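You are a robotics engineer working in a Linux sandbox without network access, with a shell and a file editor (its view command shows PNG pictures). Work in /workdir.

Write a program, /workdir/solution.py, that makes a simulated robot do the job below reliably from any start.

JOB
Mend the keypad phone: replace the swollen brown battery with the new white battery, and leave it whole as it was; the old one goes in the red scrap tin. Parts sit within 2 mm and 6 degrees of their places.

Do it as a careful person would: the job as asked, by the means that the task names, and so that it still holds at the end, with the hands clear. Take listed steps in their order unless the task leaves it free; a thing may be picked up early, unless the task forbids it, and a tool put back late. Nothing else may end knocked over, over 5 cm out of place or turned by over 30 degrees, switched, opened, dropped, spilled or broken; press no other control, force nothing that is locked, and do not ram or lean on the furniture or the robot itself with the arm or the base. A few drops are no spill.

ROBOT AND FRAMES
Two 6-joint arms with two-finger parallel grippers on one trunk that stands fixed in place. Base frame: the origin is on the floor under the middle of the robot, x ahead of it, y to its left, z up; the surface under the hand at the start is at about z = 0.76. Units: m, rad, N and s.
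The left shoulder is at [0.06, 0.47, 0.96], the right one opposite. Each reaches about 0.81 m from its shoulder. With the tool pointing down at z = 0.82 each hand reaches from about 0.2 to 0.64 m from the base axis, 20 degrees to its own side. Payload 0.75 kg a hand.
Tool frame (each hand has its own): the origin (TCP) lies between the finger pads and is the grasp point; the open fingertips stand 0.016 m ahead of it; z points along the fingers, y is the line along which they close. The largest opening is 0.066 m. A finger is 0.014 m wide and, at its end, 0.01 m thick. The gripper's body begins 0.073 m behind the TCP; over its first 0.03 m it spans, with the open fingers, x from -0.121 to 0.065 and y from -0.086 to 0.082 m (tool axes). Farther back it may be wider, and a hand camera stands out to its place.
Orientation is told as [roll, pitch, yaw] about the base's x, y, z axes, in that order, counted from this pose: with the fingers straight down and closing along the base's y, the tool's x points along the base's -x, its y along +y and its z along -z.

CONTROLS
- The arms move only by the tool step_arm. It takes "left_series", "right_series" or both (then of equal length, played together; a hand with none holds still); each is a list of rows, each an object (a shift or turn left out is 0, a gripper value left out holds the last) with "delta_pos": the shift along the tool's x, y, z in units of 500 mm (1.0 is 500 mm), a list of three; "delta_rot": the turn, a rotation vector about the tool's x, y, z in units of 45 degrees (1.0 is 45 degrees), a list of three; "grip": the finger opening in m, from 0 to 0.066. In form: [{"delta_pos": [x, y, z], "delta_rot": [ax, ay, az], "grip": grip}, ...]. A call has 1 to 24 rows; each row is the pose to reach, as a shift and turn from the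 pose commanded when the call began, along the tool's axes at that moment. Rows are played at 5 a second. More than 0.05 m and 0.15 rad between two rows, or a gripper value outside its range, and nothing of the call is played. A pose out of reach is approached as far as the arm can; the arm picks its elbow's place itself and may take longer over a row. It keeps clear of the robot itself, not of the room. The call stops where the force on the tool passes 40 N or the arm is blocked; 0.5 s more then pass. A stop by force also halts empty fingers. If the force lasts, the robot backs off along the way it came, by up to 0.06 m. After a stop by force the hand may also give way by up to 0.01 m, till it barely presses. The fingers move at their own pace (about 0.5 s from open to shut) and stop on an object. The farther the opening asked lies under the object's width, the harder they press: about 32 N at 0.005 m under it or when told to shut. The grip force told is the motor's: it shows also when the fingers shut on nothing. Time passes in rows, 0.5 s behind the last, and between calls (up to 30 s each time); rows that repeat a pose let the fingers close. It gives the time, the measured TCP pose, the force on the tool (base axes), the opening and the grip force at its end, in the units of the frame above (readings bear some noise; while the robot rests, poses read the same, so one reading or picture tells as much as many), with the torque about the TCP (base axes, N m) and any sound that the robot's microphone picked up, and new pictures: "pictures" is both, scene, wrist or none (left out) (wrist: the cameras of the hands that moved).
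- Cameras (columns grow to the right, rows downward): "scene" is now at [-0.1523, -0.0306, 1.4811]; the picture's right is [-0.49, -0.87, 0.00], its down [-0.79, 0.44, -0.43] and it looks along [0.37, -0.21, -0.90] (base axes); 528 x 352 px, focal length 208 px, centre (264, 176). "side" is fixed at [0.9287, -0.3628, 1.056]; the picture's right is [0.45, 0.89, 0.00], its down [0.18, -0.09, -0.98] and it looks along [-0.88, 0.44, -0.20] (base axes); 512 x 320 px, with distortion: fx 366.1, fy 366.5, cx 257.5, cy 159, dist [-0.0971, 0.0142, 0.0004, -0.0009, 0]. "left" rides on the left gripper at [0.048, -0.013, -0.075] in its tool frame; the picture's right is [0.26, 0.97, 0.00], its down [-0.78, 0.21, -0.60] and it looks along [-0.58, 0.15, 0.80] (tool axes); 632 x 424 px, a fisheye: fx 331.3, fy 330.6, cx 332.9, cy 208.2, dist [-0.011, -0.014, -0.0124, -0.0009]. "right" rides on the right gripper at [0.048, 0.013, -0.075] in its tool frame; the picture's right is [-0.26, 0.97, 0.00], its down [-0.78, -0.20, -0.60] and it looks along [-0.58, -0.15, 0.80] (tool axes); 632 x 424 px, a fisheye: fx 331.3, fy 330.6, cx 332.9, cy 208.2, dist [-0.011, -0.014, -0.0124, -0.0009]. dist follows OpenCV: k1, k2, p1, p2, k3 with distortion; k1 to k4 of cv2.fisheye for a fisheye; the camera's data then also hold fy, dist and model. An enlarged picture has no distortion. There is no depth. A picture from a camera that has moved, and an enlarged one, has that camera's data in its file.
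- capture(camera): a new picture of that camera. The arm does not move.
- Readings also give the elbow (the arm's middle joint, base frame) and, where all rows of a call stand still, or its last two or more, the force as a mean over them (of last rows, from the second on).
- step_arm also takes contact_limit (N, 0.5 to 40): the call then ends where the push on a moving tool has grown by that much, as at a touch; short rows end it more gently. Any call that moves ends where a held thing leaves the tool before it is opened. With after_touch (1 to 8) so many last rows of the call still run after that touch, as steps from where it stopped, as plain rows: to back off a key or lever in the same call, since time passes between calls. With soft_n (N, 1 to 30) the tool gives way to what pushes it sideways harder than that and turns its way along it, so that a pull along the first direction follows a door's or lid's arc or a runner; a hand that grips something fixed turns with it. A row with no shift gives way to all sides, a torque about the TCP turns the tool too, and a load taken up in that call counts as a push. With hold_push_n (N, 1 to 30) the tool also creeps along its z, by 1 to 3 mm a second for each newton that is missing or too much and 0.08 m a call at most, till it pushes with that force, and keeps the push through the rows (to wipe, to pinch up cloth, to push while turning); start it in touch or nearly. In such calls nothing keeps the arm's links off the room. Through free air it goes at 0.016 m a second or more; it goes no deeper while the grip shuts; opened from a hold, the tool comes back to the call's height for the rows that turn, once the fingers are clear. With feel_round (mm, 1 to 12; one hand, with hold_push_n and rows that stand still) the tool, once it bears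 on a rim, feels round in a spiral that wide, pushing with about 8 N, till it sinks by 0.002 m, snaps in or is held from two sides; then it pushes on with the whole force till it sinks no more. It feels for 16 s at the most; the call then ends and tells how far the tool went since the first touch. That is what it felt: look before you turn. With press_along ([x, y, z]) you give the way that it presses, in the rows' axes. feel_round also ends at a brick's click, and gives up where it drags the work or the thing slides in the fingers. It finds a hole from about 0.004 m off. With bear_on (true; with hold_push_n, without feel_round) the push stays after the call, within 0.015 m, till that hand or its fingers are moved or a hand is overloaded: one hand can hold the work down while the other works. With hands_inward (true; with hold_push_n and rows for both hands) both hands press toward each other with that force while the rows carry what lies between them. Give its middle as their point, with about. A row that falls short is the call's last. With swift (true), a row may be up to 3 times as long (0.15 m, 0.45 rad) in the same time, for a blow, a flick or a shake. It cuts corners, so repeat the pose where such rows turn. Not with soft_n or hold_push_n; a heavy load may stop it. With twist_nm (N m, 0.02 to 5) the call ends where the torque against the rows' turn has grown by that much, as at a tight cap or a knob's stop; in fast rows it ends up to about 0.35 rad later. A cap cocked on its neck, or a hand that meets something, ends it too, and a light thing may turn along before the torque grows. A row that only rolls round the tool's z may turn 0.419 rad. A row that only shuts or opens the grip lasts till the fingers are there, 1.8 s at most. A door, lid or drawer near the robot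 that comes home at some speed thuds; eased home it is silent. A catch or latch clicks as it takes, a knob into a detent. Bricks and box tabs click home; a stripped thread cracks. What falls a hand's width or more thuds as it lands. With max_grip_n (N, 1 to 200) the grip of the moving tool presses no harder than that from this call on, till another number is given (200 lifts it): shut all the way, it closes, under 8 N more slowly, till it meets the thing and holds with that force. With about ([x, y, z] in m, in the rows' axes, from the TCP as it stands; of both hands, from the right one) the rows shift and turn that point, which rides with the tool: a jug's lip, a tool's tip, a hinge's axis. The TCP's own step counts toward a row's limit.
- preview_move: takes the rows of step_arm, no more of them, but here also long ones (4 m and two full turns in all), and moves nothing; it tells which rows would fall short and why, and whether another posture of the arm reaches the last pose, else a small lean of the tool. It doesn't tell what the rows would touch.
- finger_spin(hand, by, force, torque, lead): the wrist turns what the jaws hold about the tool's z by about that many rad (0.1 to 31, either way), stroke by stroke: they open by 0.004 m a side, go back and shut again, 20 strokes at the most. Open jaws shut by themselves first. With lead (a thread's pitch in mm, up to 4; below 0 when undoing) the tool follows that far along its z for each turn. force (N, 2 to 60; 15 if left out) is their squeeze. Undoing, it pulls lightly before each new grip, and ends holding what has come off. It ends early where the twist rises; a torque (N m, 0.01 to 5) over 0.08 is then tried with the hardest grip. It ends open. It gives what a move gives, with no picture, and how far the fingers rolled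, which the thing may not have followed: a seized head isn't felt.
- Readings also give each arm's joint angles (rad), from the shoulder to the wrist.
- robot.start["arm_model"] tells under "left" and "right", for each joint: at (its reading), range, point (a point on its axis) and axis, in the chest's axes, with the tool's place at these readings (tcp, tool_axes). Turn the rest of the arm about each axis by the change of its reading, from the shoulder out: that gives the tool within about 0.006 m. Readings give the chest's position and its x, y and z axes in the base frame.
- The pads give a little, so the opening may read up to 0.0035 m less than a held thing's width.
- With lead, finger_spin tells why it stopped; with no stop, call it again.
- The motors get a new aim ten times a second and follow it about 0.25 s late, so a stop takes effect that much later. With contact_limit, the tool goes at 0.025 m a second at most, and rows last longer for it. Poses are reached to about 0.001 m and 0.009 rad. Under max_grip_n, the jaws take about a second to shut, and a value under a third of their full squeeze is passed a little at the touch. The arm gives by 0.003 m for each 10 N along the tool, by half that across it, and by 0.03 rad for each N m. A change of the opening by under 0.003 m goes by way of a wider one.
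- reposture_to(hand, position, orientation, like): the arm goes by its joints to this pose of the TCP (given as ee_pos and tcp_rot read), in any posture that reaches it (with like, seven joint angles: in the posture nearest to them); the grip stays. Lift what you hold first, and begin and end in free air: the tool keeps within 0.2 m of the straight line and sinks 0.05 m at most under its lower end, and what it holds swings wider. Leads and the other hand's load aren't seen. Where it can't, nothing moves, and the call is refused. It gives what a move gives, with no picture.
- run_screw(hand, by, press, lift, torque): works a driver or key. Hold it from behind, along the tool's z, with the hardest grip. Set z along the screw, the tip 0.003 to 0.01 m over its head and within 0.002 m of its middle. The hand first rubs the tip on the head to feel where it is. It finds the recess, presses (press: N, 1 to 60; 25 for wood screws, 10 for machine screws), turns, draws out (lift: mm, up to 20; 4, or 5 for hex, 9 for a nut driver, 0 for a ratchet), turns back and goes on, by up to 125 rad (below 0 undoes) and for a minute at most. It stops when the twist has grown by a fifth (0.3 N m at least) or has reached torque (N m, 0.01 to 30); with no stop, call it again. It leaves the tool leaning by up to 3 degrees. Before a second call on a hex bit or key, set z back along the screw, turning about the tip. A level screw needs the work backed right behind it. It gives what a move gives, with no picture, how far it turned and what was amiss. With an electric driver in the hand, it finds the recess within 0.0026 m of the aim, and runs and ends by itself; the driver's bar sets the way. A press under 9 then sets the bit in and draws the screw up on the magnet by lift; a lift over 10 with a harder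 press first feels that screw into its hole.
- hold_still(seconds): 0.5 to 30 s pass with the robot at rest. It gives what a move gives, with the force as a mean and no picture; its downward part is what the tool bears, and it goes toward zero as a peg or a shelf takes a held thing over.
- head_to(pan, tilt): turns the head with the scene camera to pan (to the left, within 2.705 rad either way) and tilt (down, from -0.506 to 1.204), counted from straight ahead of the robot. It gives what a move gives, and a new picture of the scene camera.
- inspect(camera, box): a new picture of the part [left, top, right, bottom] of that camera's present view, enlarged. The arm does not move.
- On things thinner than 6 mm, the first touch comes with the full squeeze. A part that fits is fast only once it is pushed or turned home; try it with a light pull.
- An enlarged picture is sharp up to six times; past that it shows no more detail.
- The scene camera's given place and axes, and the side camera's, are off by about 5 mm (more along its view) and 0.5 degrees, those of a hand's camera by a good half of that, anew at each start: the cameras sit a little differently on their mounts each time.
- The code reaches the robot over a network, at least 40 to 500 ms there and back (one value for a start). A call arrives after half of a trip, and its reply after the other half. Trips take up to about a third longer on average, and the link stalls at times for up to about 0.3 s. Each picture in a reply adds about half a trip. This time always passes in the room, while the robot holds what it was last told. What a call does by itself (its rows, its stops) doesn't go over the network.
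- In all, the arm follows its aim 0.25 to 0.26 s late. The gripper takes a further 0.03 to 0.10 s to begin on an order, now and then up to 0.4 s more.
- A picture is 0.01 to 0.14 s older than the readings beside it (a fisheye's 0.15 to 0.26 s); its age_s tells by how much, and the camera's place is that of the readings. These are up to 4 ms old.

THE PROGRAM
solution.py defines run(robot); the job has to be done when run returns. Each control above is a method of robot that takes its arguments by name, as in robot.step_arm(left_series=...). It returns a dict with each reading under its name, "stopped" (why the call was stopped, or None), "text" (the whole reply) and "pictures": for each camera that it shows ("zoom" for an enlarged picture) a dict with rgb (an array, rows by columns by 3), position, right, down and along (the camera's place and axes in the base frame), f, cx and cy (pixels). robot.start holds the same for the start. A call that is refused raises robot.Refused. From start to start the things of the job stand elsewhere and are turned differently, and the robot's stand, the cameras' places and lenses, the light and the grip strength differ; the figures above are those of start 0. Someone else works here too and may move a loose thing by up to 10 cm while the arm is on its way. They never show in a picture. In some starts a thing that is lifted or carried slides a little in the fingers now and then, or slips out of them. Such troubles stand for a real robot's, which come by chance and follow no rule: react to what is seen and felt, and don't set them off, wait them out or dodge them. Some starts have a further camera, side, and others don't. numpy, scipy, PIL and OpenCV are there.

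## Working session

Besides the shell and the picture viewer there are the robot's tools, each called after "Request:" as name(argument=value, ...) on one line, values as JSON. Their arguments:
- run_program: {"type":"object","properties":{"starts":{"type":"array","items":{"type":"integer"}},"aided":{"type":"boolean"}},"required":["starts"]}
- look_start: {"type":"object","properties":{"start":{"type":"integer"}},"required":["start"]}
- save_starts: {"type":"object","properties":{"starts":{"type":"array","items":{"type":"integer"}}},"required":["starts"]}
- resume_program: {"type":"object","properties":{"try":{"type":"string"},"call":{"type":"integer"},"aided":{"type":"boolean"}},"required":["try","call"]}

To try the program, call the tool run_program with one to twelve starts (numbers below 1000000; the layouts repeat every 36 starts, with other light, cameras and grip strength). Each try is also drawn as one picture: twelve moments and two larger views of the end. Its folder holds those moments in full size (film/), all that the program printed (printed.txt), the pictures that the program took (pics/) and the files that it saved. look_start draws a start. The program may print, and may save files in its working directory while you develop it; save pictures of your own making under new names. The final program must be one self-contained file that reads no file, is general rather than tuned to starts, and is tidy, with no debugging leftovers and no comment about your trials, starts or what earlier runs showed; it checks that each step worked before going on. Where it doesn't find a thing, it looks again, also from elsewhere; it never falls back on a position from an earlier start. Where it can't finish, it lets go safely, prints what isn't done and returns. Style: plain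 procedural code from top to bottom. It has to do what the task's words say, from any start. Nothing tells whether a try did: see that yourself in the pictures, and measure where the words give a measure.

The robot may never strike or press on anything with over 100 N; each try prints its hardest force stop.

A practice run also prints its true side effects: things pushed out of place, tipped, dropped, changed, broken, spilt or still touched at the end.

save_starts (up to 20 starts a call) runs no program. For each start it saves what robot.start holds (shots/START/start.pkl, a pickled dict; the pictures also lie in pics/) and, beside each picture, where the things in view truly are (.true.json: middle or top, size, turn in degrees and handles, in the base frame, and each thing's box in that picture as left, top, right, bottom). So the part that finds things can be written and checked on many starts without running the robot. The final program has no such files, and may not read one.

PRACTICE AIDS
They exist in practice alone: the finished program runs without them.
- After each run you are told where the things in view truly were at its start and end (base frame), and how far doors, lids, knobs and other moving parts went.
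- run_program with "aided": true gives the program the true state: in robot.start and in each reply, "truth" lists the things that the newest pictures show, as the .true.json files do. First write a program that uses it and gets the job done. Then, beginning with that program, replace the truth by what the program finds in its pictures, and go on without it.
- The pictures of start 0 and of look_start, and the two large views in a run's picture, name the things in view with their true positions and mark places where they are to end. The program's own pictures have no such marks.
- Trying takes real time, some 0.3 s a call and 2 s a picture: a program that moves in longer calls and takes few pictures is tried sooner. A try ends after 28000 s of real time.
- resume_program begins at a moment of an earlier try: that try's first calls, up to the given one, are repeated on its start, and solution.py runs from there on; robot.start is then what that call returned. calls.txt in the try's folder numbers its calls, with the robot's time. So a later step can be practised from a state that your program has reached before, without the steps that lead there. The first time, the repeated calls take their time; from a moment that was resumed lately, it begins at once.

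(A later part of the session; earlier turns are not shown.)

```bash
cd /workdir && cat a_things.py a_see.py
```

```text
# ---------------------------------------------------------------- the things
# A thing's frame lies in the middle of its top, x along its length: the phone's at its cover, toward its head,
# a battery's toward its contacts. Drawings are in mm. Colours are brightness, green over red and green over blue.

BRIGHT, GREENER, GREYER = np.array([1.0, 0, 0]), np.array([0, 0.5, 0]), np.array([0, 1.5, -1.0])
TEAL, GREY, PALE, RED = (0.45, 0.57, -0.08), (-0.13, 0.09, -0.06), (0.05, 0.1, -0.08), (0.07, -0.42, 0)
WOOD = (0, -0.11, 0.08)
WHITE, BEIGE, BLACK, GOLD = (0.9, 0.11, -0.07), (0.65, 0.08, 0.03), (-0.25, 0.1, -0.07), (0.6, 0, 0.12)


def lines(ends, kind, step=1.5):
    """Points along straight edges, each with its direction and the colour step from its right to its left."""
    rows = []
    for a, b in np.array(ends, float):
        length = np.linalg.norm(b - a)
        n = int(length / step) + 1
        rows += [[*(a + (b - a) * (k + 0.5) / n) / 1000, *(b - a) / length, *kind] for k in range(n)]
    return np.array(rows)


def oblong(x0, x1, y0, y1, z):
    c = [(x0, y0, z), (x1, y0, z), (x1, y1, z), (x0, y1, z)]
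    return [(c[k], c[(k + 1) % 4]) for k in range(4)]


def outline(x0, x1, width, radius, top, bottom, bevel, kind, eye):
    """The silhouette of a rounded slab as the eye sees it."""
    sides = oblong(x0 + radius, x1 - radius, radius - width / 2, width / 2 - radius, top)
    E = []
    for k, (a, b) in enumerate(sides):
        arc = [np.add(b, radius * np.array([np.cos(t), np.sin(t), 0])) for t in (k - 1 + np.linspace(0, 1, 5)) * np.pi / 2]
        E += [lines([(arc[0] + np.subtract(a, b), arc[0])], kind, 2), lines(list(zip(arc, arc[1:]))[:int(radius // 2 > 0) * 4] or [(arc[0], arc[4])], kind, 3)]
    E = np.vstack(E)
    out = np.cross(E[:, 3:6], [0, 0, 1])
    sight = eye - E[:, :3]
    facing = (sight * out).sum(1)
    slope = np.arctan2(np.abs(facing), sight[:, 2])
    E[:, :3] -= out * (bevel / 1000 * (1 - np.cos(slope)))[:, None]
    inset = bevel * (1 - np.sin(slope))
    E[:, 2] = np.where(facing > 0, bottom + inset, top - inset) / 1000
    return E


PAR = dict(c_len=78.7, c_w=50.0, c_r=5.8, c_h=8.8, c_b=0.7,
           b_h=5.0, b_b=0.2, b_r=0.8, b_s0=18.8, b_g0=21.8, b_gw=1.35, b_w=34.0, b_l=26.6,
           p_x0=-39.3, p_x1=76.55, p_w=50.0, p_r=7.6, p_deck=-6.9, p_b=1.7, p_hb=2.1, p_bot=-14.3,
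           s_x0=44.85, s_x1=51.9, s_w=0.65, s_p=3.0, w_z=-4.1, g_x1=29.4, g_w=1.15, g_z=-4.15,
           w_x1=-29.3, w_x2=26.4, w_y0=18.35, bay_x=-1.2, bay_y=0.0, bay_z=-3.2,
           l_x0=-23.45, l_x1=-3.4, l_w=14.0, m_x0=4.45, m_x1=20.5, m_w=13.0, l_z=-8.0)


def cover_edges(eye):
    p = PAR
    return outline(-p['c_len'] / 2, p['c_len'] / 2, p['c_w'], p['c_r'], 0, -p['c_h'], p['c_b'], GREENER, eye)


def battery_edges(eye):
    p = PAR
    rim = outline(-p['b_l'], p['b_l'], p['b_w'], p['b_r'], 0, -p['b_h'], p['b_b'], BRIGHT, eye)
    E = [rim[(rim[:, 0] < 0.019) | (rim[:, 2] < -0.002)], lines([((p['b_s0'], -16, 0), (p['b_s0'], 16, 0))], BRIGHT)]
    for y in (-4, -8, -12):
        a, _, b, c = oblong(p['b_g0'], 25.6, y - p['b_gw'], y + p['b_gw'], 0)
        E.append(lines([a, b, c], BRIGHT, 1))
    return np.vstack(E)


def head_edges(eye):
    p = PAR
    head = outline(p['p_x0'], p['p_x1'], p['p_w'], p['p_r'], 0, p['p_bot'], p['p_hb'], GREYER, eye)
    return np.vstack([head[head[:, 0] > 0.046]] + [lines(oblong(p['s_x0'], p['s_x1'], y - p['s_w'], y + p['s_w'], 0), BRIGHT, 2.5) for y in p['s_p'] * np.arange(-3, 4)])


def whole_edges(eye):
    cover = cover_edges(eye)
    return np.vstack([cover[cover[:, 0] < 0.035], lines([((39.1, -17, -0.3), (39.1, 17, -0.3))], GREENER, 2), head_edges(eye)])


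def phone_edges(eye):
    p = PAR
    body = outline(p['p_x0'], p['p_x1'], p['p_w'], p['p_r'], p['p_deck'], p['p_bot'], p['p_b'], GREYER, eye)
    E = [head_edges(eye), body[body[:, 0] < 0.034]]
    z = p['w_z']
    for y in (-4, -8, -12):
        E.append(lines(oblong(p['g_x1'] - 2.9, p['g_x1'], y - p['g_w'], y + p['g_w'], p['g_z'])[:3], BRIGHT))
    walls = [((p['w_x1'], -17, z), (p['w_x1'], 17, z)), ((p['w_x2'], 17, z), (p['w_x2'], -1, z))]
    for a, b in ((-27.5, -16.4), (12.5, 25)):
        walls += [((a, p['w_y0'], z), (b, p['w_y0'], z)), ((b, -p['w_y0'], z), (a, -p['w_y0'], z))]
    return np.vstack(E + [lines(walls, BRIGHT)])


def empty_edges(eye):
    p = PAR
    return np.vstack([phone_edges(eye), lines(oblong(p['l_x0'], p['l_x1'], -p['l_w'], p['l_w'], p['l_z']) + oblong(p['m_x0'], p['m_x1'], -p['m_w'], p['m_w'], p['l_z']), BRIGHT, 2.3)])


def loaded_edges(eye):
    p = PAR
    seat = np.array([p['bay_x'], p['bay_y'], p['bay_z']]) / 1000
    E = battery_edges(eye - seat)
    return np.vstack([phone_edges(eye), E[E[:, 2] > -0.002] + np.r_[seat, [0] * 6]])


def battery_looks(colour, x=0, depth=5):
    return [(x - 26.5, x + 26.5, -17, 17, depth, colour), (x + 19, x + 26, -16.6, 16.6, 0, BLACK),
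            (x + 22, x + 26.5, -13, -3, 0, GOLD), (x - 21, x - 14.4, -10.3, 10.3, 0, (0.55, 0.1, -0.07))]


HEAD_LOOKS = [(-39.3, 76.7, -25, 25, 16, GREY), (44.4, 51.4, -9.6, 9.6, 0, (0.25, 0.1, -0.07))]
BAY_LOOKS = [(-37, -29, -19, 19, 0, PALE), (26, 35, -22, 22, 0, PALE), (25, 29, -13, -3, 0, GOLD)]
COVER = dict(name='cover', two_way=True, box=(-0.0393, 0.0393, 0.025, 0.0085), middle=0, depth=0.0065, squeeze=20, edges=cover_edges, looks=[(-39.3, 39.3, -25, 25, 8, TEAL)])
NEW = dict(name='new battery', box=(-0.0265, 0.0265, 0.017, 0.0053), middle=0, depth=0.0043, squeeze=15, edges=battery_edges, looks=battery_looks(WHITE))
OLD = dict(NEW, name='old battery', looks=battery_looks(BEIGE))
TIN = dict(name='tin', two_way=True, box=(-0.06, 0.06, 0.045, 0.028), edges=lambda eye: outline(-60, 60, 90, 8, 0, -28, 1, -GREENER, eye),
           looks=[(-60, 60, -45, 45, 18, RED)])
PHONE = dict(name='phone', box=(-0.0393, 0.0767, 0.025, 0.016), middle=0.015, depth=0.013, squeeze=25, edges=phone_edges, looks=HEAD_LOOKS + BAY_LOOKS)
EMPTY = dict(PHONE, edges=empty_edges, looks=PHONE['looks'] + [(-24, -4, -14, 14, 0, WHITE), (4, 20, -13, 13, 0, (0.6, 0.08, -0.04))])
WITH_OLD = dict(PHONE, edges=loaded_edges, looks=PHONE['looks'] + battery_looks(BEIGE, -2, 0))
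WITH_NEW = dict(WITH_OLD, looks=PHONE['looks'] + battery_looks(WHITE, -2, 0))
WHOLE = dict(PHONE, edges=whole_edges, looks=HEAD_LOOKS + COVER['looks'])
BAY = frame([-0.0014, 0, -0.003])
BENCH = frame([0.42, 0, TABLE])
HEAD = np.array([0.055, 0, 0])


def corners(thing, margin=0):
    x0, x1, y, depth = thing['box']
    return np.array([[a, b, c] for a in (x0 - margin, x1 + margin) for b in (-y - margin, y + margin) for c in (0, -depth)])


# ---------------------------------------------------------------- pictures

def pixels(pic, P):
    x, y, z = P[..., 0], P[..., 1], P[..., 2]
    if pic.get('model') == 'fisheye':
        r = np.hypot(x, y) + 1e-12
        t = np.arctan2(r, z)
        g = t * np.polyval([*pic['dist'][::-1], 1], t * t) / r
    else:
        g = 1 / np.maximum(z, 1e-4)
    return np.stack([pic['cx'] + pic['f'] * x * g, pic['cy'] + pic.get('fy', pic['f']) * y * g], -1)


def sample(img, uv):
    uv = uv.astype(np.float32)
    return cv2.remap(img, uv[..., 0], uv[..., 1], cv2.INTER_LINEAR, borderMode=cv2.BORDER_REPLICATE)


def zoom(robot, camera, lens, P):
    """An enlarged picture that holds the points P (in the camera's frame), with its colours."""
    uv = pixels(lens, P)
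    size = lens['rgb'].shape[1::-1]
    lo = np.clip(uv.min(0), 0, np.subtract(size, 40))
    hi = np.clip(uv.max(0), lo + 40, size)
    return coloured(robot.inspect(camera=camera, box=[int(v) for v in (*lo, *hi)])['pictures']['zoom'])


def coloured(pic):
    r, g, b = cv2.split(cv2.GaussianBlur(pic['rgb'].astype(np.float32), (0, 0), 0.8) + 12)
    light = r + g + b
    return dict(pic, colours=np.dstack([light / np.median(light), (g - r) / (g + r), (g - b) / (g + b)]))


def hand_picture(robot, hand, P):
    """The hand camera's picture of the points P, with its place and a mask of what the fingers and their load leave free."""
    place = hand['pose'] @ hand['eye']
    pic = zoom(robot, hand['name'], robot.start['pictures'][hand['name']], apply(inv(place), P))
    y = hand['opening'] / 2
    fingers = [TIP_IN_VIEW + [[a * x, s * (y + b * out + 0.001 * (2 * b - 1)), z] for a in (-1, 1) for b in (0, 1)
                      for x, out, z in ((0.0062, 0.002, 0.001), (0.02, 0.024, -0.045))] for s in (-1, 1)]
    return dict(pic, place=place, free=unhidden(pic, [apply(inv(hand['eye']), F) for F in fingers]))


def unhidden(pic, bodies):
    free = np.ones(pic['rgb'].shape[:2], np.float32)
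    for P in bodies:
        cv2.fillConvexPoly(free, cv2.convexHull(np.clip(pixels(pic, P), -2e4, 2e4).astype(np.int32)), 0)
    free[:3], free[-3:], free[:, :3], free[:, -3:] = 0, 0, 0, 0
    return free


def overhead(pic, plane, reach, cell):
    """The picture's colours on a square of the plane, less those of the bare table, and where the picture shows it."""
    s = np.arange(-round(reach / cell), round(reach / cell) + 1) * cell
    x, y = np.meshgrid(s, s)
    uv = pixels(pic, apply(inv(pic['place']) @ plane, np.dstack([x, y, 0 * x])))
    blur = 0.4 * np.linalg.norm(np.diff(uv[len(s) // 2, len(s) // 2:][:2], axis=0))
    C, shown = sample(cv2.GaussianBlur(pic['colours'], (0, 0), np.clip(blur, 0.3, 8)), uv), sample(pic['free'], uv) > 0.99
    C[..., 0] = np.log(C[..., 0])
    brown = shown & (C[..., 1] < -0.045) & (C[..., 1] > -0.22)
    C -= np.median(C[brown], 0) if brown.sum() > 50 else np.float32(WOOD)
    return C * shown[..., None], shown


def evened(colours):
    """Scales colours so that faint differences count beside strong ones."""
    return (np.arcsinh(np.multiply(colours, [1, 20, 15])) * [3, 1, 1]).astype(np.float32)


def drawing(thing, slant, cell):
    """The thing on the bare table, with the sides that show at this slant, and the drawing's first corner."""
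    P = corners(thing, 0.007)
    P = P[:, :2] - P[:, 2:] * slant
    x, y = np.meshgrid(*(np.arange(lo, hi, cell) for lo, hi in zip(P.min(0), P.max(0))))
    img = np.zeros(x.shape + (3,), np.float32)
    for x0, x1, y0, y1, depth, colour in thing['looks']:
        for d in np.linspace(depth, 0, int(depth / 4) + 1 + (depth > 0)):
            u, v = x * 1000 - d * slant[0], y * 1000 - d * slant[1]
            part = np.prod(np.clip(np.array([np.minimum(u - x0, x1 - u), np.minimum(v - y0, y1 - v)]) / cell / 1000 + 0.5, 0, 1), 0)
            img += part[..., None] * (evened(np.subtract(colour, [0.45 * (d > 0), 0, 0])) - img)
    return img - img.mean((0, 1)), P.min(0)


def search(pic, thing, guess, reach, yaws, cell):
    """The pose, near the guess and in its plane, at which the thing's drawing best matches what the picture shows, after its score."""
    C, shown = overhead(pic, guess, reach + np.linalg.norm(corners(thing, 0.015), axis=1).max(), cell)
    blue = (C[..., 1] > 0.2) & (C[..., 2] < -0.26 * C[..., 1])
    C = evened(C) * (1 - cv2.blur(blue.astype(np.float32), (3, 3)))[..., None]
    C = np.dstack([C, shown.astype(np.float32)])
    n, best = len(C) // 2, (-1, guess)
    for yaw in yaws:
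        plane = guess @ level([0, 0, 0], yaw)
        eye = (inv(plane) @ pic['place'])[:3, 3]
        D, corner = drawing(thing, np.clip(eye[:2] / eye[2], -1.5, 1.5), cell)
        turned = cv2.warpAffine(C, cv2.getRotationMatrix2D((n, n), np.degrees(yaw), 1), C.shape[:2])
        img, shown = turned[..., :3].copy(), turned[..., 3].copy()
        match = cv2.matchTemplate(img, D, cv2.TM_CCORR)
        sums, squares, area = (cv2.boxFilter(v, -1, D.shape[1::-1], anchor=(0, 0), normalize=False)[:match.shape[0], :match.shape[1]]
                               for v in (img, (img * img).sum(2), shown + 1e-3))
        drawn = np.dstack([cv2.matchTemplate(shown, v, cv2.TM_CCORR) for v in (*cv2.split(D), (D * D).sum(2))])
        spread = squares + drawn[..., 3] - ((sums ** 2).sum(2) + (drawn[..., :3] ** 2).sum(2)) / area
        score = 2.1 * (match - (sums * drawn[..., :3]).sum(2) / area) / (spread + 0.1 * (D * D).sum())
        x, y = np.meshgrid(*((np.arange(m) - n) * cell - c for m, c in zip(score.shape[::-1], corner)))
        k = np.argmax(np.where(np.hypot(x, y) <= reach, score, -1))
        if score.flat[k] > best[0]:
            best = (score.flat[k], plane @ frame([x.flat[k], y.flat[k], 0]))
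    return best


def across(pic, T, E):
    """The edge points in the picture, with the ways along and across their edges."""
    uv = pixels(pic, apply(T, E[:, :3]))
    t = pixels(pic, apply(T, E[:, :3] + 1e-4 * E[:, 3:6])) - uv
    t /= np.linalg.norm(t, axis=1, keepdims=True) + 1e-12
    return uv, t, t[:, ::-1] * [1, -1]


def edge_steps(pic, T, E, reach):
    """For each edge point: the place of the best fitting colour step across it, the way across, and the step's strength."""
    uv, t, n = across(pic, T, E)
    s = np.arange(-reach - 1, reach + 1.01, 0.5)
    profile = sum(sample(pic['colours'], uv[:, None] + s[None, :, None] * n[:, None] + a * t[:, None]) for a in (-3, -1.5, 0, 1.5, 3)) / 5
    g = ((profile[:, 4:] - profile[:, :-4]) * E[:, None, 6:]).sum(2)
    s = s[2:-2]
    k = np.clip(np.argmax(g * np.exp(-0.5 * (s / reach) ** 2), 1), 1, len(s) - 2)
    a, b, c = (g[np.arange(len(k)), k + i] for i in (-1, 0, 1))
    d = s[k] + 0.5 * np.clip(0.5 * (a - c) / np.minimum(a - 2 * b + c, -1e-6), -1, 1)
    return uv + d[:, None] * n, n, b


def best_shift(pic, edges, guess, reach, depth=0):
    """The shift of the guess, in its own axes, that lays its edges best on the picture's."""
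    T = inv(pic['place']) @ guess
    E = edges(inv(T)[:3, 3])
    steps = [np.arange(-round(r / 0.0006), round(r / 0.0006) + 1) * 0.0006 for r in (reach, reach, depth)]
    shifts = np.stack(np.meshgrid(*steps), -1).reshape(-1, 3)
    n = 3 * across(pic, T, E)[2]
    uv = pixels(pic, apply(T, E[None, :, :3] + shifts[:, None]))
    step = ((sample(pic['colours'], uv + n) - sample(pic['colours'], uv - n)) * E[:, 6:]).sum(2)
    return shifts[np.argmax((np.clip(step, -0.25, 0.25) * sample(pic['free'], uv)).sum(1))]


def fit(pic, edges, guess, doubt, shift=(0, 0, 0), reaches=(10, 6, 4, 3, 2)):
    """Refines a pose by the thing's edges, held near the guess by the doubt (m, rad). Also gives the share of edges that agree."""
    start, sigma = inv(pic['place']) @ guess, np.repeat(doubt, 3)
    x = np.r_[shift, 0, 0, 0] / sigma

    def posed(x):
        return start @ frame(x[:3] * sigma[:3], turn(x[3:] * sigma[3:]))

    for reach in reaches:
        E = edges(inv(posed(x))[:3, 3])
        E = E[sample(pic['free'], pixels(pic, apply(posed(x), E[None, :, :3])))[0] > 0.99]
        if len(E) < 12:
            return guess, 0
        found, n, strength = edge_steps(pic, posed(x), E, reach)
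        sure = np.clip(strength / 0.06, 0, 1)

        def misses(x):
            return ((pixels(pic, apply(posed(x), E[:, :3])) - found) * n).sum(1)

        for _ in range(4):
            r = misses(x)
            J = np.stack([(misses(x + 1e-3 * e) - r) / 1e-3 for e in np.eye(6)], 1)
            w = sure ** 2 / ((reach / 4) ** 2 + r ** 2) / 4
            x = x - np.linalg.solve(J.T @ (J * w[:, None]) + np.eye(6), J.T @ (w * r) + x)
    agrees, lengthwise = (np.abs(misses(x)) < 1) & (sure > 0.4), np.abs(E[:, 3]) > 0.7
    return pic['place'] @ posed(x), min([agrees.mean()] + [agrees[k].mean() + 0.2 for k in (lengthwise, ~lengthwise) if k.sum() > 7])


def find_camera(robot, hand):
    """Finds where the hand's camera really sits, from its view of the open fingertips."""
    ends = []
    for s in (-1, 1):
        a, b = (TIP_IN_VIEW * 1000 + [x, s * (hand['opening'] * 500 - 0.1), 0] for x in (5, -5))
        c = a + [0, s * 1.7, 0]
        ends += [pair[::s] for pair in ((c + [2.4, s * 5.1, -12], c), (a, b), (b, b + [-5.4, s * 1.45, -15]))]
    E = lines(ends, GREYER - BRIGHT, 1.0)
    pic = hand_picture(robot, hand, apply(hand['pose'], E[:, :3] * [2, 1.25, 1]))
    pic['free'] = unhidden(pic, [])
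    tool, share = fit(pic, lambda eye: E, hand['pose'], (0.003, 0.002), best_shift(pic, lambda eye: E, hand['pose'], 0.007, 0.007))
    log('eye', hand['name'], mm(inv(hand['pose']) @ tool), share)  #D
    if share > 0.7:
        hand['eye'], hand['sighted'] = inv(tool) @ pic['place'], True
```

```bash
cd /workdir && cat a_find.py a_plan.py
```

```text
# ---------------------------------------------------------------- finding things

def track(pic, thing, guess, reach=0.004):
    T, share = fit(pic, thing['edges'], guess, (0.003, 0.03), best_shift(pic, thing['edges'], guess, reach))
    seen(pic, thing, guess, T, share)  #D
    return T, share


def peer(robot, hand, P):
    """The hand's picture of the points P. It also tells how the load sits in the fingers, and leaves the load out."""
    if not hand['load']:
        return hand_picture(robot, hand, P)
    thing, T = hand['load'], hand['pose'] @ hand['held']
    pic = hand_picture(robot, hand, np.vstack([P, apply(T, corners(thing, 0.006))]))
    found, share = track(pic, thing, T)
    if share < 0.6:
        found, share = max((found, share), identify(pic, thing, T, 0.012, (0,)), key=lambda b: b[1])
    if share < 0.45:
        raise Setback(f"the {thing['name']} does not sit in the fingers as it should")
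    hand['held'] = inv(hand['pose']) @ found
    return dict(pic, free=pic['free'] * unhidden(pic, [apply(inv(pic['place']) @ found, corners(thing, 0.0006))]))


def identify(pic, thing, guess, reach, halves):
    """The pose of a thing that is only roughly known and may lie aslant, and the share of its edges that agree."""
    best = (guess, 0)
    for half in halves:
        score, T = search(pic, thing, guess, reach, half + np.radians(np.arange(-15, 16, 3)), 0.001)
        for tilt in ((0, 0), (0.2, 0), (-0.2, 0), (0, 0.2), (0, -0.2)):
            if best[1] < 0.85 and score > 0.25:
                start = T @ frame(R=turn([*tilt, 0]))
                best = max(best, fit(pic, thing['edges'], start, (0.01, 0.1), reaches=(30, 20, 12, 8, 5, 3, 2)), key=lambda b: b[1])
    seen(pic, thing, guess, *best)  #D
    return best


def look(robot, hand, thing, guess, rough=False):
    """The thing's pose as the hand's camera sees it."""
    pic = peer(robot, hand, apply(guess, corners(thing, 0.025 if rough else 0.008)))
    T, share = (guess, 0) if rough else track(pic, thing, guess)
    if share < 0.55:
        T, share = identify(pic, thing, guess, 0.025, (0, np.pi) if rough and thing['edges'] is battery_edges else (0,))
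    if share < 0.5:
        raise Setback(f"the {thing['name']} is not where it was")
    PLACES[thing['name']] = T
    return T


def park(robot, hand):
    home = frame([0.30, 0.36 * hand['side'], 0.98], DOWN)
    if not near(hand['pose'], home, 0.04, 0.15):
        back = (TABLE + 0.08 - hand['pose'][2, 3]) / -hand['pose'][2, 2]
        if back > 0.005:
            move(robot, hand, hand['pose'] @ frame([0, 0, -back]), 0.015, learn=False)
        move(robot, hand, home, 0.04, WIDE, learn=False)
    if not hand['sighted']:
        find_camera(robot, hand)


def survey(robot):
    """The scene camera's picture of the bench with both hands out of the way. It also finds the tin."""
    for hand in HANDS.values():
        park(robot, hand)
    lens = robot.head_to(pan=0, tilt=0.95)['pictures']['scene']
    view = zoom(robot, 'scene', lens, apply(inv(camera_pose(lens)), np.array([[x, y, TABLE] for x in (0.19, 0.65) for y in (-0.32, 0.32)])))
    view = dict(view, place=camera_pose(view), free=unhidden(view, []))
    VIEWS.append((len(LOG) - 1, dict(PLACES)))  #D
    find(view, TIN, 0.45)
    return view


def spy(view, thing, around, reach):
    """The score and pose of the thing's best match in the scene, near a pose."""
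    start = level([*around[:2, 3], TABLE + thing['box'][3]], heading(around))
    T = search(view, thing, start, reach, np.radians(np.arange(0, 360, 15)), 0.003)[1]
    yaws = np.radians(np.arange(-9, 10, 3))
    score, T = search(view, thing, T, 0.008, np.r_[yaws, yaws + np.pi], 0.001)
    if thing.get('two_way') and T[:3, 0] @ start[:3, 0] < 0:
        T = T @ level([0, 0, 0], np.pi)
    log('   spy', thing['name'], thing['looks'][-2:][0][-1], reach, float(score), mm(T)[[0, 1, 5]])  #D
    return score, T


def find(view, thing, least):
    """The thing's pose in the scene: near where it was last seen, or else anywhere on the bench."""
    last = PLACES.get(thing['name'])
    for around, reach in ([(last, 0.02), (last, 0.13)] if last is not None else []) + [(BENCH, 0.28)]:
        score, T = spy(view, thing, around, reach)
        if score > least:
            PLACES[thing['name']] = T
            return T
    raise Setback(f"the {thing['name']} is not to be seen")


# ---------------------------------------------------------------- room and reach

def hand_balls(T, opening):
    """The hand at a pose, or at each of many, as balls (x, y, z, radius), the fingers' fourteen first."""
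    y = opening / 2
    finger = [(0, y + 0.003, 0.009, 0.007), (0.003, y + 0.006, 0, 0.009), (0.002, y + 0.011, -0.014, 0.015)]
    finger += [(x, y + 0.016, z, 0.016) for x in (-0.014, 0.015) for z in (-0.034, -0.052)]
    body = [(0, y, -0.085, 0.023) for y in np.linspace(-0.064, 0.064, 7)] + [(-0.028, 0, -0.092, 0.02), (0.025, 0, -0.092, 0.02)]
    body += [(x, y, z, r) for y in (-0.013, 0.013)
             for x, z, r in ((0.048, -0.082, 0.015), (-0.103, -0.111, 0.021), (-0.08, -0.121, 0.021), (-0.055, -0.122, 0.021))]
    wrist = [(-0.008, 0, -0.115, 0.04), (-0.008, 0, -0.15, 0.04), (0, 0, -0.195, 0.038)]
    B = np.vstack([finger, np.multiply(finger, [1, -1, 1, 1]), body, wrist])
    return np.insert(apply(T, B[:, :3]), 3, B[:, 3], axis=-1)


def arm_balls(hand, T, opening):
    elbow, wrist = forward(hand, joints_for(hand, T))[2][2:4]
    return np.vstack([hand_balls(T, opening), np.linspace([*elbow, 0.036], [*wrist, 0.036], 7)])


def clearance(A, B):
    return (np.linalg.norm(A[:, None, :3] - B[:, :3], axis=2) - A[:, None, 3] - B[:, 3]).min()


def lack(value, ample, least):
    """Zero for an ample value, rising to one at the least that will do, and far more below that."""
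    short = np.maximum(0, (ample - value) / (ample - least))
    return short ** 2 + UNFIT * (short > 1)


def strain(hand, T, opening):
    """How ill a pose, or each of many, suits the arm: by stretch, joint limits and room over the table, the tin and the trunk."""
    q, B = joints_for(hand, T), hand_balls(T, opening)
    P, radius = B[..., :3], B[..., 3]
    in_tin = apply(inv(PLACES['tin']), P)
    outside = np.abs(in_tin[..., :2]) - TIN['box'][1:3] + 0.0015
    to_wall = np.linalg.norm(np.maximum(outside, 0), axis=-1) + np.minimum(outside.max(-1), 0)
    to_trunk = np.linalg.norm(np.maximum(P[..., ::2] - [0.17, 0.83], 0), axis=-1)
    return (lack(q[..., 2], 1.2, 0.55) + lack(q[..., 4], 0.6, 0.3)
            + lack(np.minimum(q - hand['limits'][:, 0], hand['limits'][:, 1] - q).min(-1), 0.3, 0.1)
            + lack((P[..., 2] - radius)[..., 14:].min(-1) - TABLE, 0.055, 0.035)
            + lack((np.hypot(to_wall, np.maximum(in_tin[..., 2], 0)) - radius).min(-1), 0.012, -0.012)
            + lack((to_trunk - radius).min(-1), 0.03, 0.005))


def tips_at(p, R):
    """The tool's pose with the fingertips at p, turned by R from straight down."""
    return frame(p, R @ DOWN) @ frame(-TIP)


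def touching(p, R):
    """Likewise, with the lowest corner of the shut fingertips at p."""
    return tips_at(p, R) @ frame(np.tanh(10 * (R @ DOWN)[2]) * [0.007, 0.005, 0])


def holds(thing):
    """The ways to hold a thing by its sides, as the tool's poses in its frame, each after its cost."""
    return [(pitch ** 2 + 0.15 * flip,
             tips_at([thing['middle'], 0, 0.007 * abs(np.sin(pitch)) - thing['depth']], turn([0, 0, flip * np.pi]) @ turn([0, pitch, 0])))
            for flip in (0, 1) for pitch in (-0.6, -0.45, -0.3, -0.15, 0, 0.15, 0.3, 0.45)]


def open_for(thing):
    return 2 * thing['box'][2] + 0.01


def hold_strain(hand, thing, T):
    return np.maximum(strain(hand, T, open_for(thing)), strain(hand, raised(T, HOVER), open_for(thing)))


def ways_to_hold(thing, poses):
    """The hands and holds that suit a thing at one of these poses, the best first, each after its cost."""
    ways = [(cost + hold_strain(hand, thing, poses @ hold).min(), hand, hold) for hand in HANDS.values() for cost, hold in holds(thing)]
    return sorted((way for way in ways if way[0] < UNFIT), key=lambda way: way[0])


def plan_opening(phones, costs):
    """The best of these poses of the phone, the hand and hold for its cover, and the hand and pose for its head, after their cost."""
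    leans = np.array([touching(HEAD, turn(lean * np.array([-np.sin(way), np.cos(way), 0])) @ turn([0, 0, way + yaw]))
                      for way in np.radians(np.arange(-90, 91, 15)) for lean in np.radians([12, 24, 36]) for yaw in np.radians([-45, 0, 45])])
    pinning = {name: 0.5 * np.array([strain(hand, phones @ lean, 0) for lean in leans]) for name, hand in HANDS.items()}
    plans = [(UNFIT,)]
    for cost, hold in holds(COVER):
        swept = np.vstack([hand_balls(raised(hold, height), open_for(COVER)) for height in (0, HOVER / 2, HOVER)])
        crowding = lack(np.array([clearance(swept, hand_balls(lean, 0)) for lean in leans]), 0.035, 0.015)
        for worker, holder in (list(HANDS.values()), list(HANDS.values())[::-1]):
            total = costs + cost + hold_strain(worker, COVER, phones @ hold) + pinning[holder['name']] + crowding[:, None]
            lean, k = np.unravel_index(total.argmin(), total.shape)
            if clearance(arm_balls(worker, raised(phones[k] @ hold, 0.02), WIDE), arm_balls(holder, phones[k] @ leans[lean], 0)) > 0.012:
                plans.append((total.min(), phones[k], worker, hold, holder, leans[lean]))
    return min(plans, key=lambda plan: plan[0])


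def free_spots(view, thing, T):
    """Poses for a thing that now lies at T, on bare table with room for the fingers, and the cost of each."""
    C, shown = overhead(view, BENCH, 0.3, 0.003)
    bare = (shown & (np.abs(C[..., 1]) < 0.045) & (np.abs(C[..., 2]) < 0.06)).astype(np.uint8)

    def cells(P):
        return np.clip(np.round((P[..., :2] - BENCH[:2, 3] + 0.3) / 0.003), 0, len(bare) - 1).astype(np.int32)

    if thing['name'] == 'phone':
        cv2.fillConvexPoly(bare, cv2.convexHull(cells(apply(T, corners(thing, 0.012)))), 1)
    room = cv2.distanceTransform(bare, cv2.DIST_L2, 3) * 0.003
    x0, x1, y, height = thing['box']
    print_ = [[a, b, 0] for a in np.linspace(x0, x1, 7) for b in np.linspace(-y, y, 4)] + [[thing['middle'], s * (y + 0.012), 0] for s in (-1, 1)]
    turned = [turn([0, 0, heading(T) + yaw]) for yaw in np.radians(np.arange(0, 360, 22.5))]
    spots = np.array([frame([a, b, TABLE + height], R) for a in np.arange(0.26, 0.56, 0.015) for b in np.arange(-0.21, 0.22, 0.015) for R in turned])
    at = cells(apply(spots, np.array(print_)))
    cost = (lack(room[at[..., 1], at[..., 0]].min(1), 0.035, 0.008) + np.linalg.norm(spots[:, :2, 3] - T[:2, 3], axis=1)
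            + 0.1 * (1 - spots[:, :3, 0] @ T[:3, 0]))
    if cost.min() > UNFIT:
        raise Setback(f"there is no room to put the {thing['name']} down")
    return spots[cost < UNFIT], cost[cost < UNFIT]


def plan_stop(view, thing, T, ways, goals):
    """A hand, hold and free spot to lay a thing down, so that it can be taken from there to a goal, after their cost."""
    spots, costs = free_spots(view, thing, T)
    onward = np.min([cost + hold_strain(hand, thing, spots @ hold) for cost, hand, hold in ways_to_hold(thing, goals)[:3]] + [costs + UNFIT], 0)
    plans = []
    for cost, hand, hold in ways:
        total = cost + costs + np.minimum(onward, 5) + 0.5 * hold_strain(hand, thing, spots @ hold)
        plans.append((total.min(), hand, hold, spots[total.argmin()]))
    return min(plans, key=lambda plan: plan[0])


def plan_carry(view, thing, T, goals):
    """The hand and hold to take a thing, a free spot for it, and its goal; None for that where it must go by way of the spot."""
    ways = ways_to_hold(thing, T)
    if not ways:
        raise Setback(f"the {thing['name']} is out of reach")
    costs = np.array([cost + hold_strain(hand, thing, goals @ hold) for cost, hand, hold in ways])
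    way, goal = np.unravel_index(costs.argmin(), costs.shape)
    stop = plan_stop(view, thing, T, ways[:4], goals)
    log('   plan', thing['name'], 'direct', costs.min(), ways[way][1]['name'], hd(ways[way][2]), 'stop', stop[0], stop[1]['name'], hd(stop[2]))  #D
    if costs.min() > stop[0] + 0.4:
        return *stop[1:], None
    return *plan_stop(view, thing, T, [ways[way]], goals)[1:], goals[goal]


def plan_shift(view, phone):
    """A hand, hold and spot to move the phone to where both hands can work on it, after their cost."""
    spots, costs = free_spots(view, WHOLE, phone)
    plans = [(UNFIT,)]
    for cost, hand, hold in ways_to_hold(WHOLE, phone)[:1]:
        costs = costs + 0.5 * (cost + hold_strain(hand, WHOLE, spots @ hold))
        easy = np.argsort(costs + 4 * np.abs(spots[:, 1, 3]))[:400]
        total, *plan = plan_opening(spots[easy], costs[easy])
        plans += [(total, hand, hold, spot) for spot in plan[:1]]
    return min(plans, key=lambda plan: plan[0])
```

```bash
cd /workdir && cat a_do.py dev.py rs.py mk.sh mke.sh p1.py lg.py
```

```text
# ---------------------------------------------------------------- handling things

def tool_for(hand, T, place, height):
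    """The tool's pose that puts the load, or the empty tool, at this height over a place given in the frame T."""
    return T @ raised(place, height) @ inv(hand['held'])


def come_over(robot, hand, thing, T, place, grip=None):
    move(robot, hand, raised(tool_for(hand, T, place, 0), HOVER), 0.02 if hand['load'] else 0.035, grip, learn=False)
    return look(robot, hand, thing, T, rough=True)


def close_in(robot, hand, thing, T, place, stages):
    """Lowers the hand by sight toward a place on the thing, through heights that are each to be met within some slack."""
    for height, slack in stages:
        for _ in range(5):
            move(robot, hand, tool_for(hand, T, place, height), 0.008)
            T = look(robot, hand, thing, T)
            tips, goal = hand['pose'] @ frame(TIP), tool_for(hand, T, place, height) @ frame(TIP)
            log('   close', hand['name'], height, mm(inv(T @ frame(apply(inv(T), goal[None, :3, 3])[0])) @ tips @ inv(goal) @ T @ frame(apply(inv(T), goal[None, :3, 3])[0])))  #D
            if near(tips, goal, slack, 25 * slack):
                break
        if not near(tips, goal, slack + 0.002, 0.1):
            raise Setback(f"the {hand['name']} hand does not get to its place at the {thing['name']}")
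    return T


def has_hold(hand, thing):
    return abs(hand['opening'] + 0.001 - 2 * thing['box'][2]) < 0.0035


def take(robot, hand, thing, hold, spot):
    """Shuts the fingers on the thing. The spot is where it can be laid down."""
    set_grip(robot, hand, 2 * thing['box'][2] - 0.012, max_grip_n=thing['squeeze'])
    if not has_hold(hand, thing):
        raise Setback(f"the fingers missed the {thing['name']}")
    hand.update(load=thing, held=inv(hold), spot=spot)


def lift(robot, hand):
    start = hand['pose']
    move(robot, hand, raised(start, 0.012), 0.003)
    move(robot, hand, raised(start, HOVER), 0.012)
    peer(robot, hand, np.zeros((0, 3)))


def pick_up(robot, hand, thing, T, hold, spot):
    found = come_over(robot, hand, thing, T, hold, open_for(thing))
    if found[:3, 0] @ T[:3, 0] < 0:
        hold = level([0, 0, 0], np.pi) @ hold
    close_in(robot, hand, thing, found, hold, GRASPING)
    take(robot, hand, thing, hold, spot)
    lift(robot, hand)


def release(robot, hand):
    thing = hand['load']
    PLACES[thing['name']] = hand['pose'] @ hand['held']
    hand.update(load=None, held=np.eye(4))
    set_grip(robot, hand, open_for(thing))


def lower(robot, hand, goal):
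    """Lowers the load toward its goal till something bears it, and lets go."""
    lags = []
    for height in np.arange(0.0125, -0.02, -0.0025):
        move(robot, hand, raised(goal @ inv(hand['held']), height), 0.008, learn=False)
        lags.append((hand['pose'] @ hand['held'])[2, 3] - goal[2, 3] - height)
        if lags[-1] > min(lags) + 0.0025:
            break
    log('   lags', np.array(lags) * 1000)  #D
    release(robot, hand)


def lay_down(robot, hand):
    move(robot, hand, raised(hand['spot'] @ inv(hand['held']), HOVER), 0.02, learn=False)
    lower(robot, hand, hand['spot'])


def seat(robot, hand, phone, T, place, clear):
    """Sets the load into its place on the phone, from a height at which it is just clear of it, and lets go."""
    T = close_in(robot, hand, phone, T, place, [(clear + 0.012, 0.002)])
    for _ in range(3):
        T = close_in(robot, hand, phone, T, place, [(clear + 0.003, 0.001), (clear, 0.0006)])
        move(robot, hand, tool_for(hand, T, place, -0.0015), 0.002, learn=False)
        T = look(robot, hand, phone, T)
        log('   seated', mm(inv(T @ place) @ hand['pose'] @ hand['held']))  #D
        if near(hand['pose'] @ hand['held'], T @ place, 0.002, 0.05):
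            release(robot, hand)
            return T
        move(robot, hand, raised(hand['pose'], clear), 0.003)
    raise Setback(f"the {hand['load']['name']} does not go into its place")


def let_go(robot):
    """After a setback: lays down what a hand still holds, and opens the fingers."""
    for hand in sorted(HANDS.values(), key=lambda hand: hand['load'] is not None):
        if hand['load'] and has_hold(hand, hand['load']):
            move(robot, hand, raised(hand['pose'], max(0.002, TABLE + 0.065 - hand['pose'][2, 3])), 0.008)
            lay_down(robot, hand)
        elif hand['load']:
            release(robot, hand)
        park(robot, hand)


# ---------------------------------------------------------------- the job

def open_phone(robot):
    view = survey(robot)
    if 'cover' in PLACES and spy(view, WITH_OLD, PLACES['phone'], 0.02)[0] > 0.6:
        return True
    T = find(view, WHOLE, 0.6)
    cost, *plan = plan_opening(T[None], 0)
    log('   plan opening', cost)  #D
    if cost > 0.9:
        shifted, *shift = plan_shift(view, T)
        log('   plan shift', shifted, *[mm(s)[[0, 1, 5]] for s in shift[2:]])  #D
        if shifted + 0.2 < cost:
            hand, hold, spot = shift
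            PLACES.setdefault('home', T)
            pick_up(robot, hand, WHOLE, T, hold, spot)
            lay_down(robot, hand)
            return False
    if not plan:
        raise Setback('the phone is out of reach')
    _, worker, hold, holder, lean = plan
    spot = plan_stop(view, COVER, T, [(0, worker, hold)], T[None])[3]
    log('   worker', worker['name'], hd(hold), 'holder', mm(lean @ frame(R=DOWN))[3:], 'spot', mm(spot)[[0, 1, 5]])  #D
    pinned = come_over(robot, holder, WHOLE, T, lean, 0)
    pinned = close_in(robot, holder, WHOLE, pinned, lean, [(0.01, 0.003)])
    move(robot, worker, raised(T @ hold, HOVER) @ frame([0, 0, -0.06]), 0.035, open_for(COVER), learn=False)
    T = come_over(robot, worker, WHOLE, T, hold)
    T = close_in(robot, worker, WHOLE, T, hold, GRASPING)
    take(robot, worker, COVER, hold, spot)
    PLACES['cover'] = T
    pinned = look(robot, holder, WHOLE, pinned)
    move(robot, holder, pinned @ lean, 0.003, learn=False)
    press(robot, holder, pinned @ lean, [0, 0, -20], 6)
    move(robot, worker, T @ frame([0, 0, 0.012]) @ hold, 0.0015, learn=False)
    move(robot, worker, T @ frame([-0.012, 0, HOVER]) @ hold, 0.006, learn=False)
    press(robot, holder, pinned @ lean, [0, 0, 0])
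    park(robot, holder)
    peer(robot, worker, np.zeros((0, 3)))
    lay_down(robot, worker)
    return False


def scrap_old_battery(robot):
    view = survey(robot)
    tin = PLACES['tin']
    score, phone = spy(view, WITH_OLD, PLACES['phone'], 0.02)
    in_bay = score > spy(view, EMPTY, PLACES['phone'], 0.02)[0]
    T = phone @ BAY if in_bay else find(view, OLD, 0.4)
    if (np.abs((inv(tin) @ T)[:2, 3]) < [0.045, 0.03]).all():
        return True
    goals = np.array([tin @ level([x, 0, -0.0185], yaw) for x in (-0.012, 0, 0.012) for yaw in np.radians(np.arange(0, 360, 22.5))])
    hand, hold, spot, goal = plan_carry(view, OLD, T, goals)
    if in_bay:
        phone = come_over(robot, hand, WITH_OLD, phone, BAY @ hold, open_for(OLD))
        close_in(robot, hand, WITH_OLD, phone, BAY @ hold, GRASPING)
        take(robot, hand, OLD, hold, spot)
        lift(robot, hand)
    else:
        pick_up(robot, hand, OLD, T, hold, spot)
    if goal is None or strain(hand, goal @ inv(hand['held']), open_for(OLD)) > UNFIT:
        lay_down(robot, hand)
        return False
    place = inv(tin) @ goal
    tin = come_over(robot, hand, TIN, tin, place)
    tin = close_in(robot, hand, TIN, tin, place, [(0.032, 0.004)])
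    lower(robot, hand, tin @ place)
    return False


def fit_new_battery(robot):
    view = survey(robot)
    score, phone = spy(view, EMPTY, PLACES['phone'], 0.02)
    if spy(view, WITH_NEW, PLACES['phone'], 0.02)[0] > score:
        return True
    T = find(view, NEW, 0.6)
    hand, hold, spot, goal = plan_carry(view, NEW, T, (phone @ BAY)[None])
    pick_up(robot, hand, NEW, T, hold, spot)
    if goal is None or strain(hand, goal @ inv(hand['held']), open_for(NEW)) > UNFIT:
        lay_down(robot, hand)
        return False
    phone = come_over(robot, hand, EMPTY, phone, BAY)
    phone = seat(robot, hand, EMPTY, phone, BAY, 0.007)
    move(robot, hand, raised(hand['pose'], 0.015), 0.005)
    pic = peer(robot, hand, apply(phone, corners(PHONE, 0.008)))  #D
    phone = track(pic, PHONE, phone)[0]  #D
    log('   battery', mm(inv(phone) @ track(pic, NEW, phone @ BAY)[0]))  #D
    return False


def close_phone(robot):
    view = survey(robot)
    score, phone = spy(view, WITH_NEW, PLACES['phone'], 0.02)
    T = find(view, COVER, 0.6)
    hand, hold, spot, goal = plan_carry(view, COVER, T, phone[None])
    pick_up(robot, hand, COVER, T, hold, spot)
    if goal is None:
        lay_down(robot, hand)
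        return False
    phone = come_over(robot, hand, WITH_NEW, phone, np.eye(4))
    phone = seat(robot, hand, WITH_NEW, phone, frame([-0.0003, 0, 0]), 0.009)
    move(robot, hand, raised(hand['pose'], 0.02), 0.005)
    phone = look(robot, hand, WHOLE, phone)
    tips = frame([0, 0, 0], hold[:3, :3]) @ frame(-TIP)
    move(robot, hand, raised(phone @ tips, 0.015), 0.008, 0)
    phone = close_in(robot, hand, WHOLE, phone, tips, [(0.005, 0.001)])
    for force in (5, 10, 15, 20):
        reply = press(robot, hand, phone @ tips, [0, 0, -force])
        log('   press', force, reply.get('heard'), tip_in(hand, phone), reply[hand['name'] + '_contact_force'])  #D
    move(robot, hand, raised(phone @ tips, 0.02), 0.005, learn=False)
    pic = peer(robot, hand, apply(phone, corners(PHONE, 0.008)))  #D
    phone = track(pic, dict(PHONE, edges=head_edges), phone)[0]  #D
    log('   cover', mm(inv(phone) @ track(pic, COVER, phone)[0]))  #D
    park(robot, hand)
    return True


def run(robot):
    set_up(robot)
    for step in (open_phone, scrap_old_battery, fit_new_battery, close_phone):
        for _ in range(5):
            log(step.__name__, 'call', len(LOG) - 1)  #D
            try:
                if step(robot):
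                    break
            except Setback as setback:
                print(setback)
                let_go(robot)
        else:
            print('Not done')
            return


import pickle, atexit
np.set_printoptions(suppress=True, linewidth=200, precision=2)
LOG=[]; SEEN=[]; VIEWS=[]
OUT=open('out.txt','a') if 'NOOUT' not in globals() else None
def log(*a): print(*[round(float(v),3) if isinstance(v,(float,np.floating)) else v for v in a],file=OUT,flush=True)
def pack(pic): return dict({k:v for k,v in pic.items() if k not in('colours','free','rgb')},png=cv2.imencode('.png',pic['rgb'])[1])
def unpack(pic): return dict(pic,rgb=cv2.imdecode(pic['png'],1))
class Rec:
    def __init__(s,robot): s.r=robot; s.start=robot.start; s.Refused=robot.Refused; LOG.append(('start',{},robot.start,{})); s.truth={t['name']:t for t in robot.start.get('truth',[])}
    def __getattr__(s,n):
        f=getattr(s.r,n)
        def g(**k):
            c={h:{a:(b['name'] if a=='load' and b else b) for a,b in v.items()} for h,v in HANDS.items()}
            o=f(**k); LOG.append((n,k,dict(o,pictures={a:pack(b) for a,b in o.get('pictures',{}).items() if k.get('camera')=='scene' or n=='head_to'}),c))
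            s.truth.update({t['name']:t for t in o.get('truth',[])})
            x=extra(o)
            if x and n not in('inspect','capture','head_to'): log('   call',len(LOG)-1,n,x[:250])
            if k.get('camera')=='scene':
                for t in o.get('truth',[]):
                    if t['name'] in('black keypad phone','teal battery cover','new white battery','swollen brown battery','red scrap tin'): log('      truth',t['name'],t['centre'],(t['yaw']+270)%360-180,t['tilt'])
            return o
        return g
KEEP=('clock','left_','right_','chest','head pan','left joints allow','right joints allow')
def extra(r): return ' | '.join(l for l in r['text'].split('\n') if not l.startswith(KEEP))
def true_frame(robot,name,z):
    t=robot.truth[name]; return frame([*t['centre'][:2],z],turn([0,0,np.radians(t['yaw']+90)]))
def mm(T): return np.r_[T[:3,3]*1000,np.degrees(turn_of(T[:3,:3]))]
def tip_in(hand,T): return mm(inv(T)@hand['pose']@frame(TIP,DOWN))
def draw(pic,edges,T,k=1,im=None):
    if im is None: im=cv2.resize(pic['rgb'],None,fx=k,fy=k,interpolation=cv2.INTER_CUBIC)
    L=inv(pic['place'])@T; E=edges(inv(L)[:3,3]); u=pixels(pic,apply(L,E[:,:3])); uv=(u+0.5)*k-0.5
    f,n,s=edge_steps(pic,L,E,2); ok=(np.abs(((u-f)*n).sum(1))<1)&(s>0.024); fr=sample(pic['free'],u[None])[0]>0.99
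    for p,o,v in zip(uv,ok,fr):
        if np.abs(p).max()<5000: cv2.circle(im,(int(round(p[0]*16)),int(round(p[1]*16))),22,((0,255,0) if o else (255,0,0)) if v else (0,0,255),-1,cv2.LINE_AA,4)
    return im
def model_name(thing): return next((k for k in('COVER','NEW','OLD','TIN','PHONE','EMPTY','WITH_OLD','WITH_NEW','WHOLE') if globals()[k] is thing),'other')
def seen(pic,thing,guess,T,share):
    if OUT is None: return
    n=len(SEEN); SEEN.append(dict(pic=pack(pic),free=np.packbits(pic['free']>0.5),name=model_name(thing),guess=guess,T=T,share=share,call=len(LOG)-1))
    log('   seen',n,'call',len(LOG)-1,model_name(thing),float(share),'d',mm(inv(guess)@T))
    cv2.imwrite('seen%03d.jpg'%n,draw(pic,thing['edges'],T)[...,::-1],[1,88])
def dump():
    pickle.dump(LOG,open('log.pkl','wb')); pickle.dump(SEEN,open('seen.pkl','wb')); pickle.dump(VIEWS,open('views.pkl','wb'))
def hd(hold):
    R=hold[:3,:3]@DOWN; f=R[1,1]<0; return '%s%+.2f'%('F' if f else 'n',np.arcsin(-R[2,0]))
if 'run' in globals():
    job=run
    def run(robot):
        try: job(Rec(robot))
        finally: dump()

def restore(robot,folder,call):
    """state as it was after `call` in that run"""
    old=pickle.load(open('/workdir/runs/%s/log.pkl'%folder,'rb'))
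    rec=Rec(robot); rec.start=old[0][2]; set_up(rec)
    things={t['name']:t for t in (NEW,OLD,COVER,WHOLE)}
    for h,v in old[call+1][3].items(): HANDS[h].update(v,load=things.get(v['load']))
    note(robot.start)
    S=[s for s in pickle.load(open('/workdir/runs/%s/seen.pkl'%folder,'rb'))]
    for c,P in pickle.load(open('/workdir/runs/%s/views.pkl'%folder,'rb')):
        if c<=call+8: PLACES.update(P)
    return rec,old,S
def tru(robot,*names): return ' '.join('%s %s y%.0f t%.0f'%(n[:6],np.array(t['centre'])*1000,t['yaw'],t['tilt']) for n in names for k,t in robot.truth.items() if n in k and 'centre' in t)
#!/bin/sh
cd /workdir; cat a_arm.py a_things.py a_see.py a_find.py a_plan.py a_do.py dev.py > solution.py; python3 -m py_compile solution.py
#!/bin/sh
cd /workdir; cat a_arm.py a_things.py a_see.py a_find.py a_plan.py a_do.py dev.py rs.py $1 > solution.py; python3 -m py_compile solution.py
NOOUT=1
exec(''.join(open(f).read() for f in('a_arm.py','a_things.py','a_see.py','a_find.py','a_plan.py','dev.py')))
import json,time,sys
class Rb: pass
START=pickle.load(open('runs/021_start0/log.pkl','rb'))[0][2]
def load(s):
    rb=Rb(); rb.start=START; set_up(rb)
    rb.truth={}
    for c in('scene','left','right'):
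        rb.truth.update({t['name']:t for t in json.load(open(f'shots/{s}/pics/000_{c}.true.json'))['things']})
    PLACES['tin']=true_frame(rb,'red scrap tin',0.788)
    return rb,true_frame(rb,'teal battery cover',0.776),true_frame(rb,'new white battery',0.7653)
def hd(hold):
    R=hold[:3,:3]@DOWN; f=R[1,1]<0; return '%s%+.2f'%('F' if f else 'n',np.arcsin(-R[2,0]))
if __name__=='__main__':
  for s in range(36):
    rb,P,N=load(s); t0=time.time(); b=plan_opening(P)
    if b[0]>=UNFIT: o='NONE'
    else:
        c,w,hold,h,T=b; z=-T[:3,2]
        A=np.vstack([arm_balls(w,raised(P@hold,e),0.06) for e in(0,.025,HOVER)])
        o='%.2f %-5s %s q2 %.2f | az %4.0f lean %2.0f q2 %.2f clr %2.0f'%(c,w['name'],hd(hold),joints_for(w,P@hold)[2],np.degrees(np.arctan2(z[1],z[0])),np.degrees(np.arccos(z[2])),joints_for(h,P@T)[2],1000*clearance(A,arm_balls(h,P@T,0)))
    W=ways_to_hold(NEW,P@BAY); d=[(c+hold_strain(h,NEW,N@hold),h['name'],hd(hold)) for c,h,hold in W]
    tins=[PLACES['tin']@level([x,0,-0.018],y) for x in(-.015,0,.015) for y in np.radians(np.arange(0,360,30))]
    e=[(c+0.5*min(hold_strain(h,NEW,G@hold) for G in tins),h['name'],hd(hold)) for c,h,hold in W[:8]]
    print('%2d'%s,o,'|| bay %.2f %s %s'%(W[0][0],W[0][1]['name'][0],hd(W[0][2])),'| new %.2f %.1s %s'%min(d),'| tin %.2f %.1s %s'%min(e),'%.1fs'%(time.time()-t0))
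import pickle,sys,numpy as np
np.set_printoptions(suppress=True, linewidth=220, precision=1)
log=pickle.load(open(sys.argv[1]+'/log.pkl','rb'))
a=int(sys.argv[2]) if len(sys.argv)>2 else 0; b=int(sys.argv[3]) if len(sys.argv)>3 else 10**6
KEEP=('clock','left_','right_','chest','head pan','left joints allow','right joints allow')
for i,(n,k,o,c) in enumerate(log):
    if not a<=i<=b: continue
    hs=[h for h in ('left','right') if h+'_series' in k or k.get('camera')==h or k.get('hand')==h]
    s='%3d %6.1f %-9s'%(i,o.get('clock',0),n[:9])
    for h in hs:
        if n!='inspect' and h+'_ee_pos' in o: s+=' %s n%d %s F%s op%.1f g%.0f'%(h[0],len(k.get(h+'_series',[])),np.array(o[h+'_ee_pos'])*1000,np.array(o[h+'_contact_force']),o[h+'_opening']*1000,o[h+'_gripper_force'])
    for t in o.get('truth',[]):
        for key,nm in (('keypad','ph'),('cover','cv'),('brown','ob'),('white b','nb')):
            if key in t['name']: s+=' %s(%.0f %.0f %.0f y%.0f t%.0f)'%(nm,*(np.array(t['centre'])*1000),t['yaw'],t['tilt'])
    if n!='inspect' and n!='start': s+=' '+' | '.join(l for l in o['text'].split('\n') if not l.startswith(KEEP))[:200]
    print(s)
```

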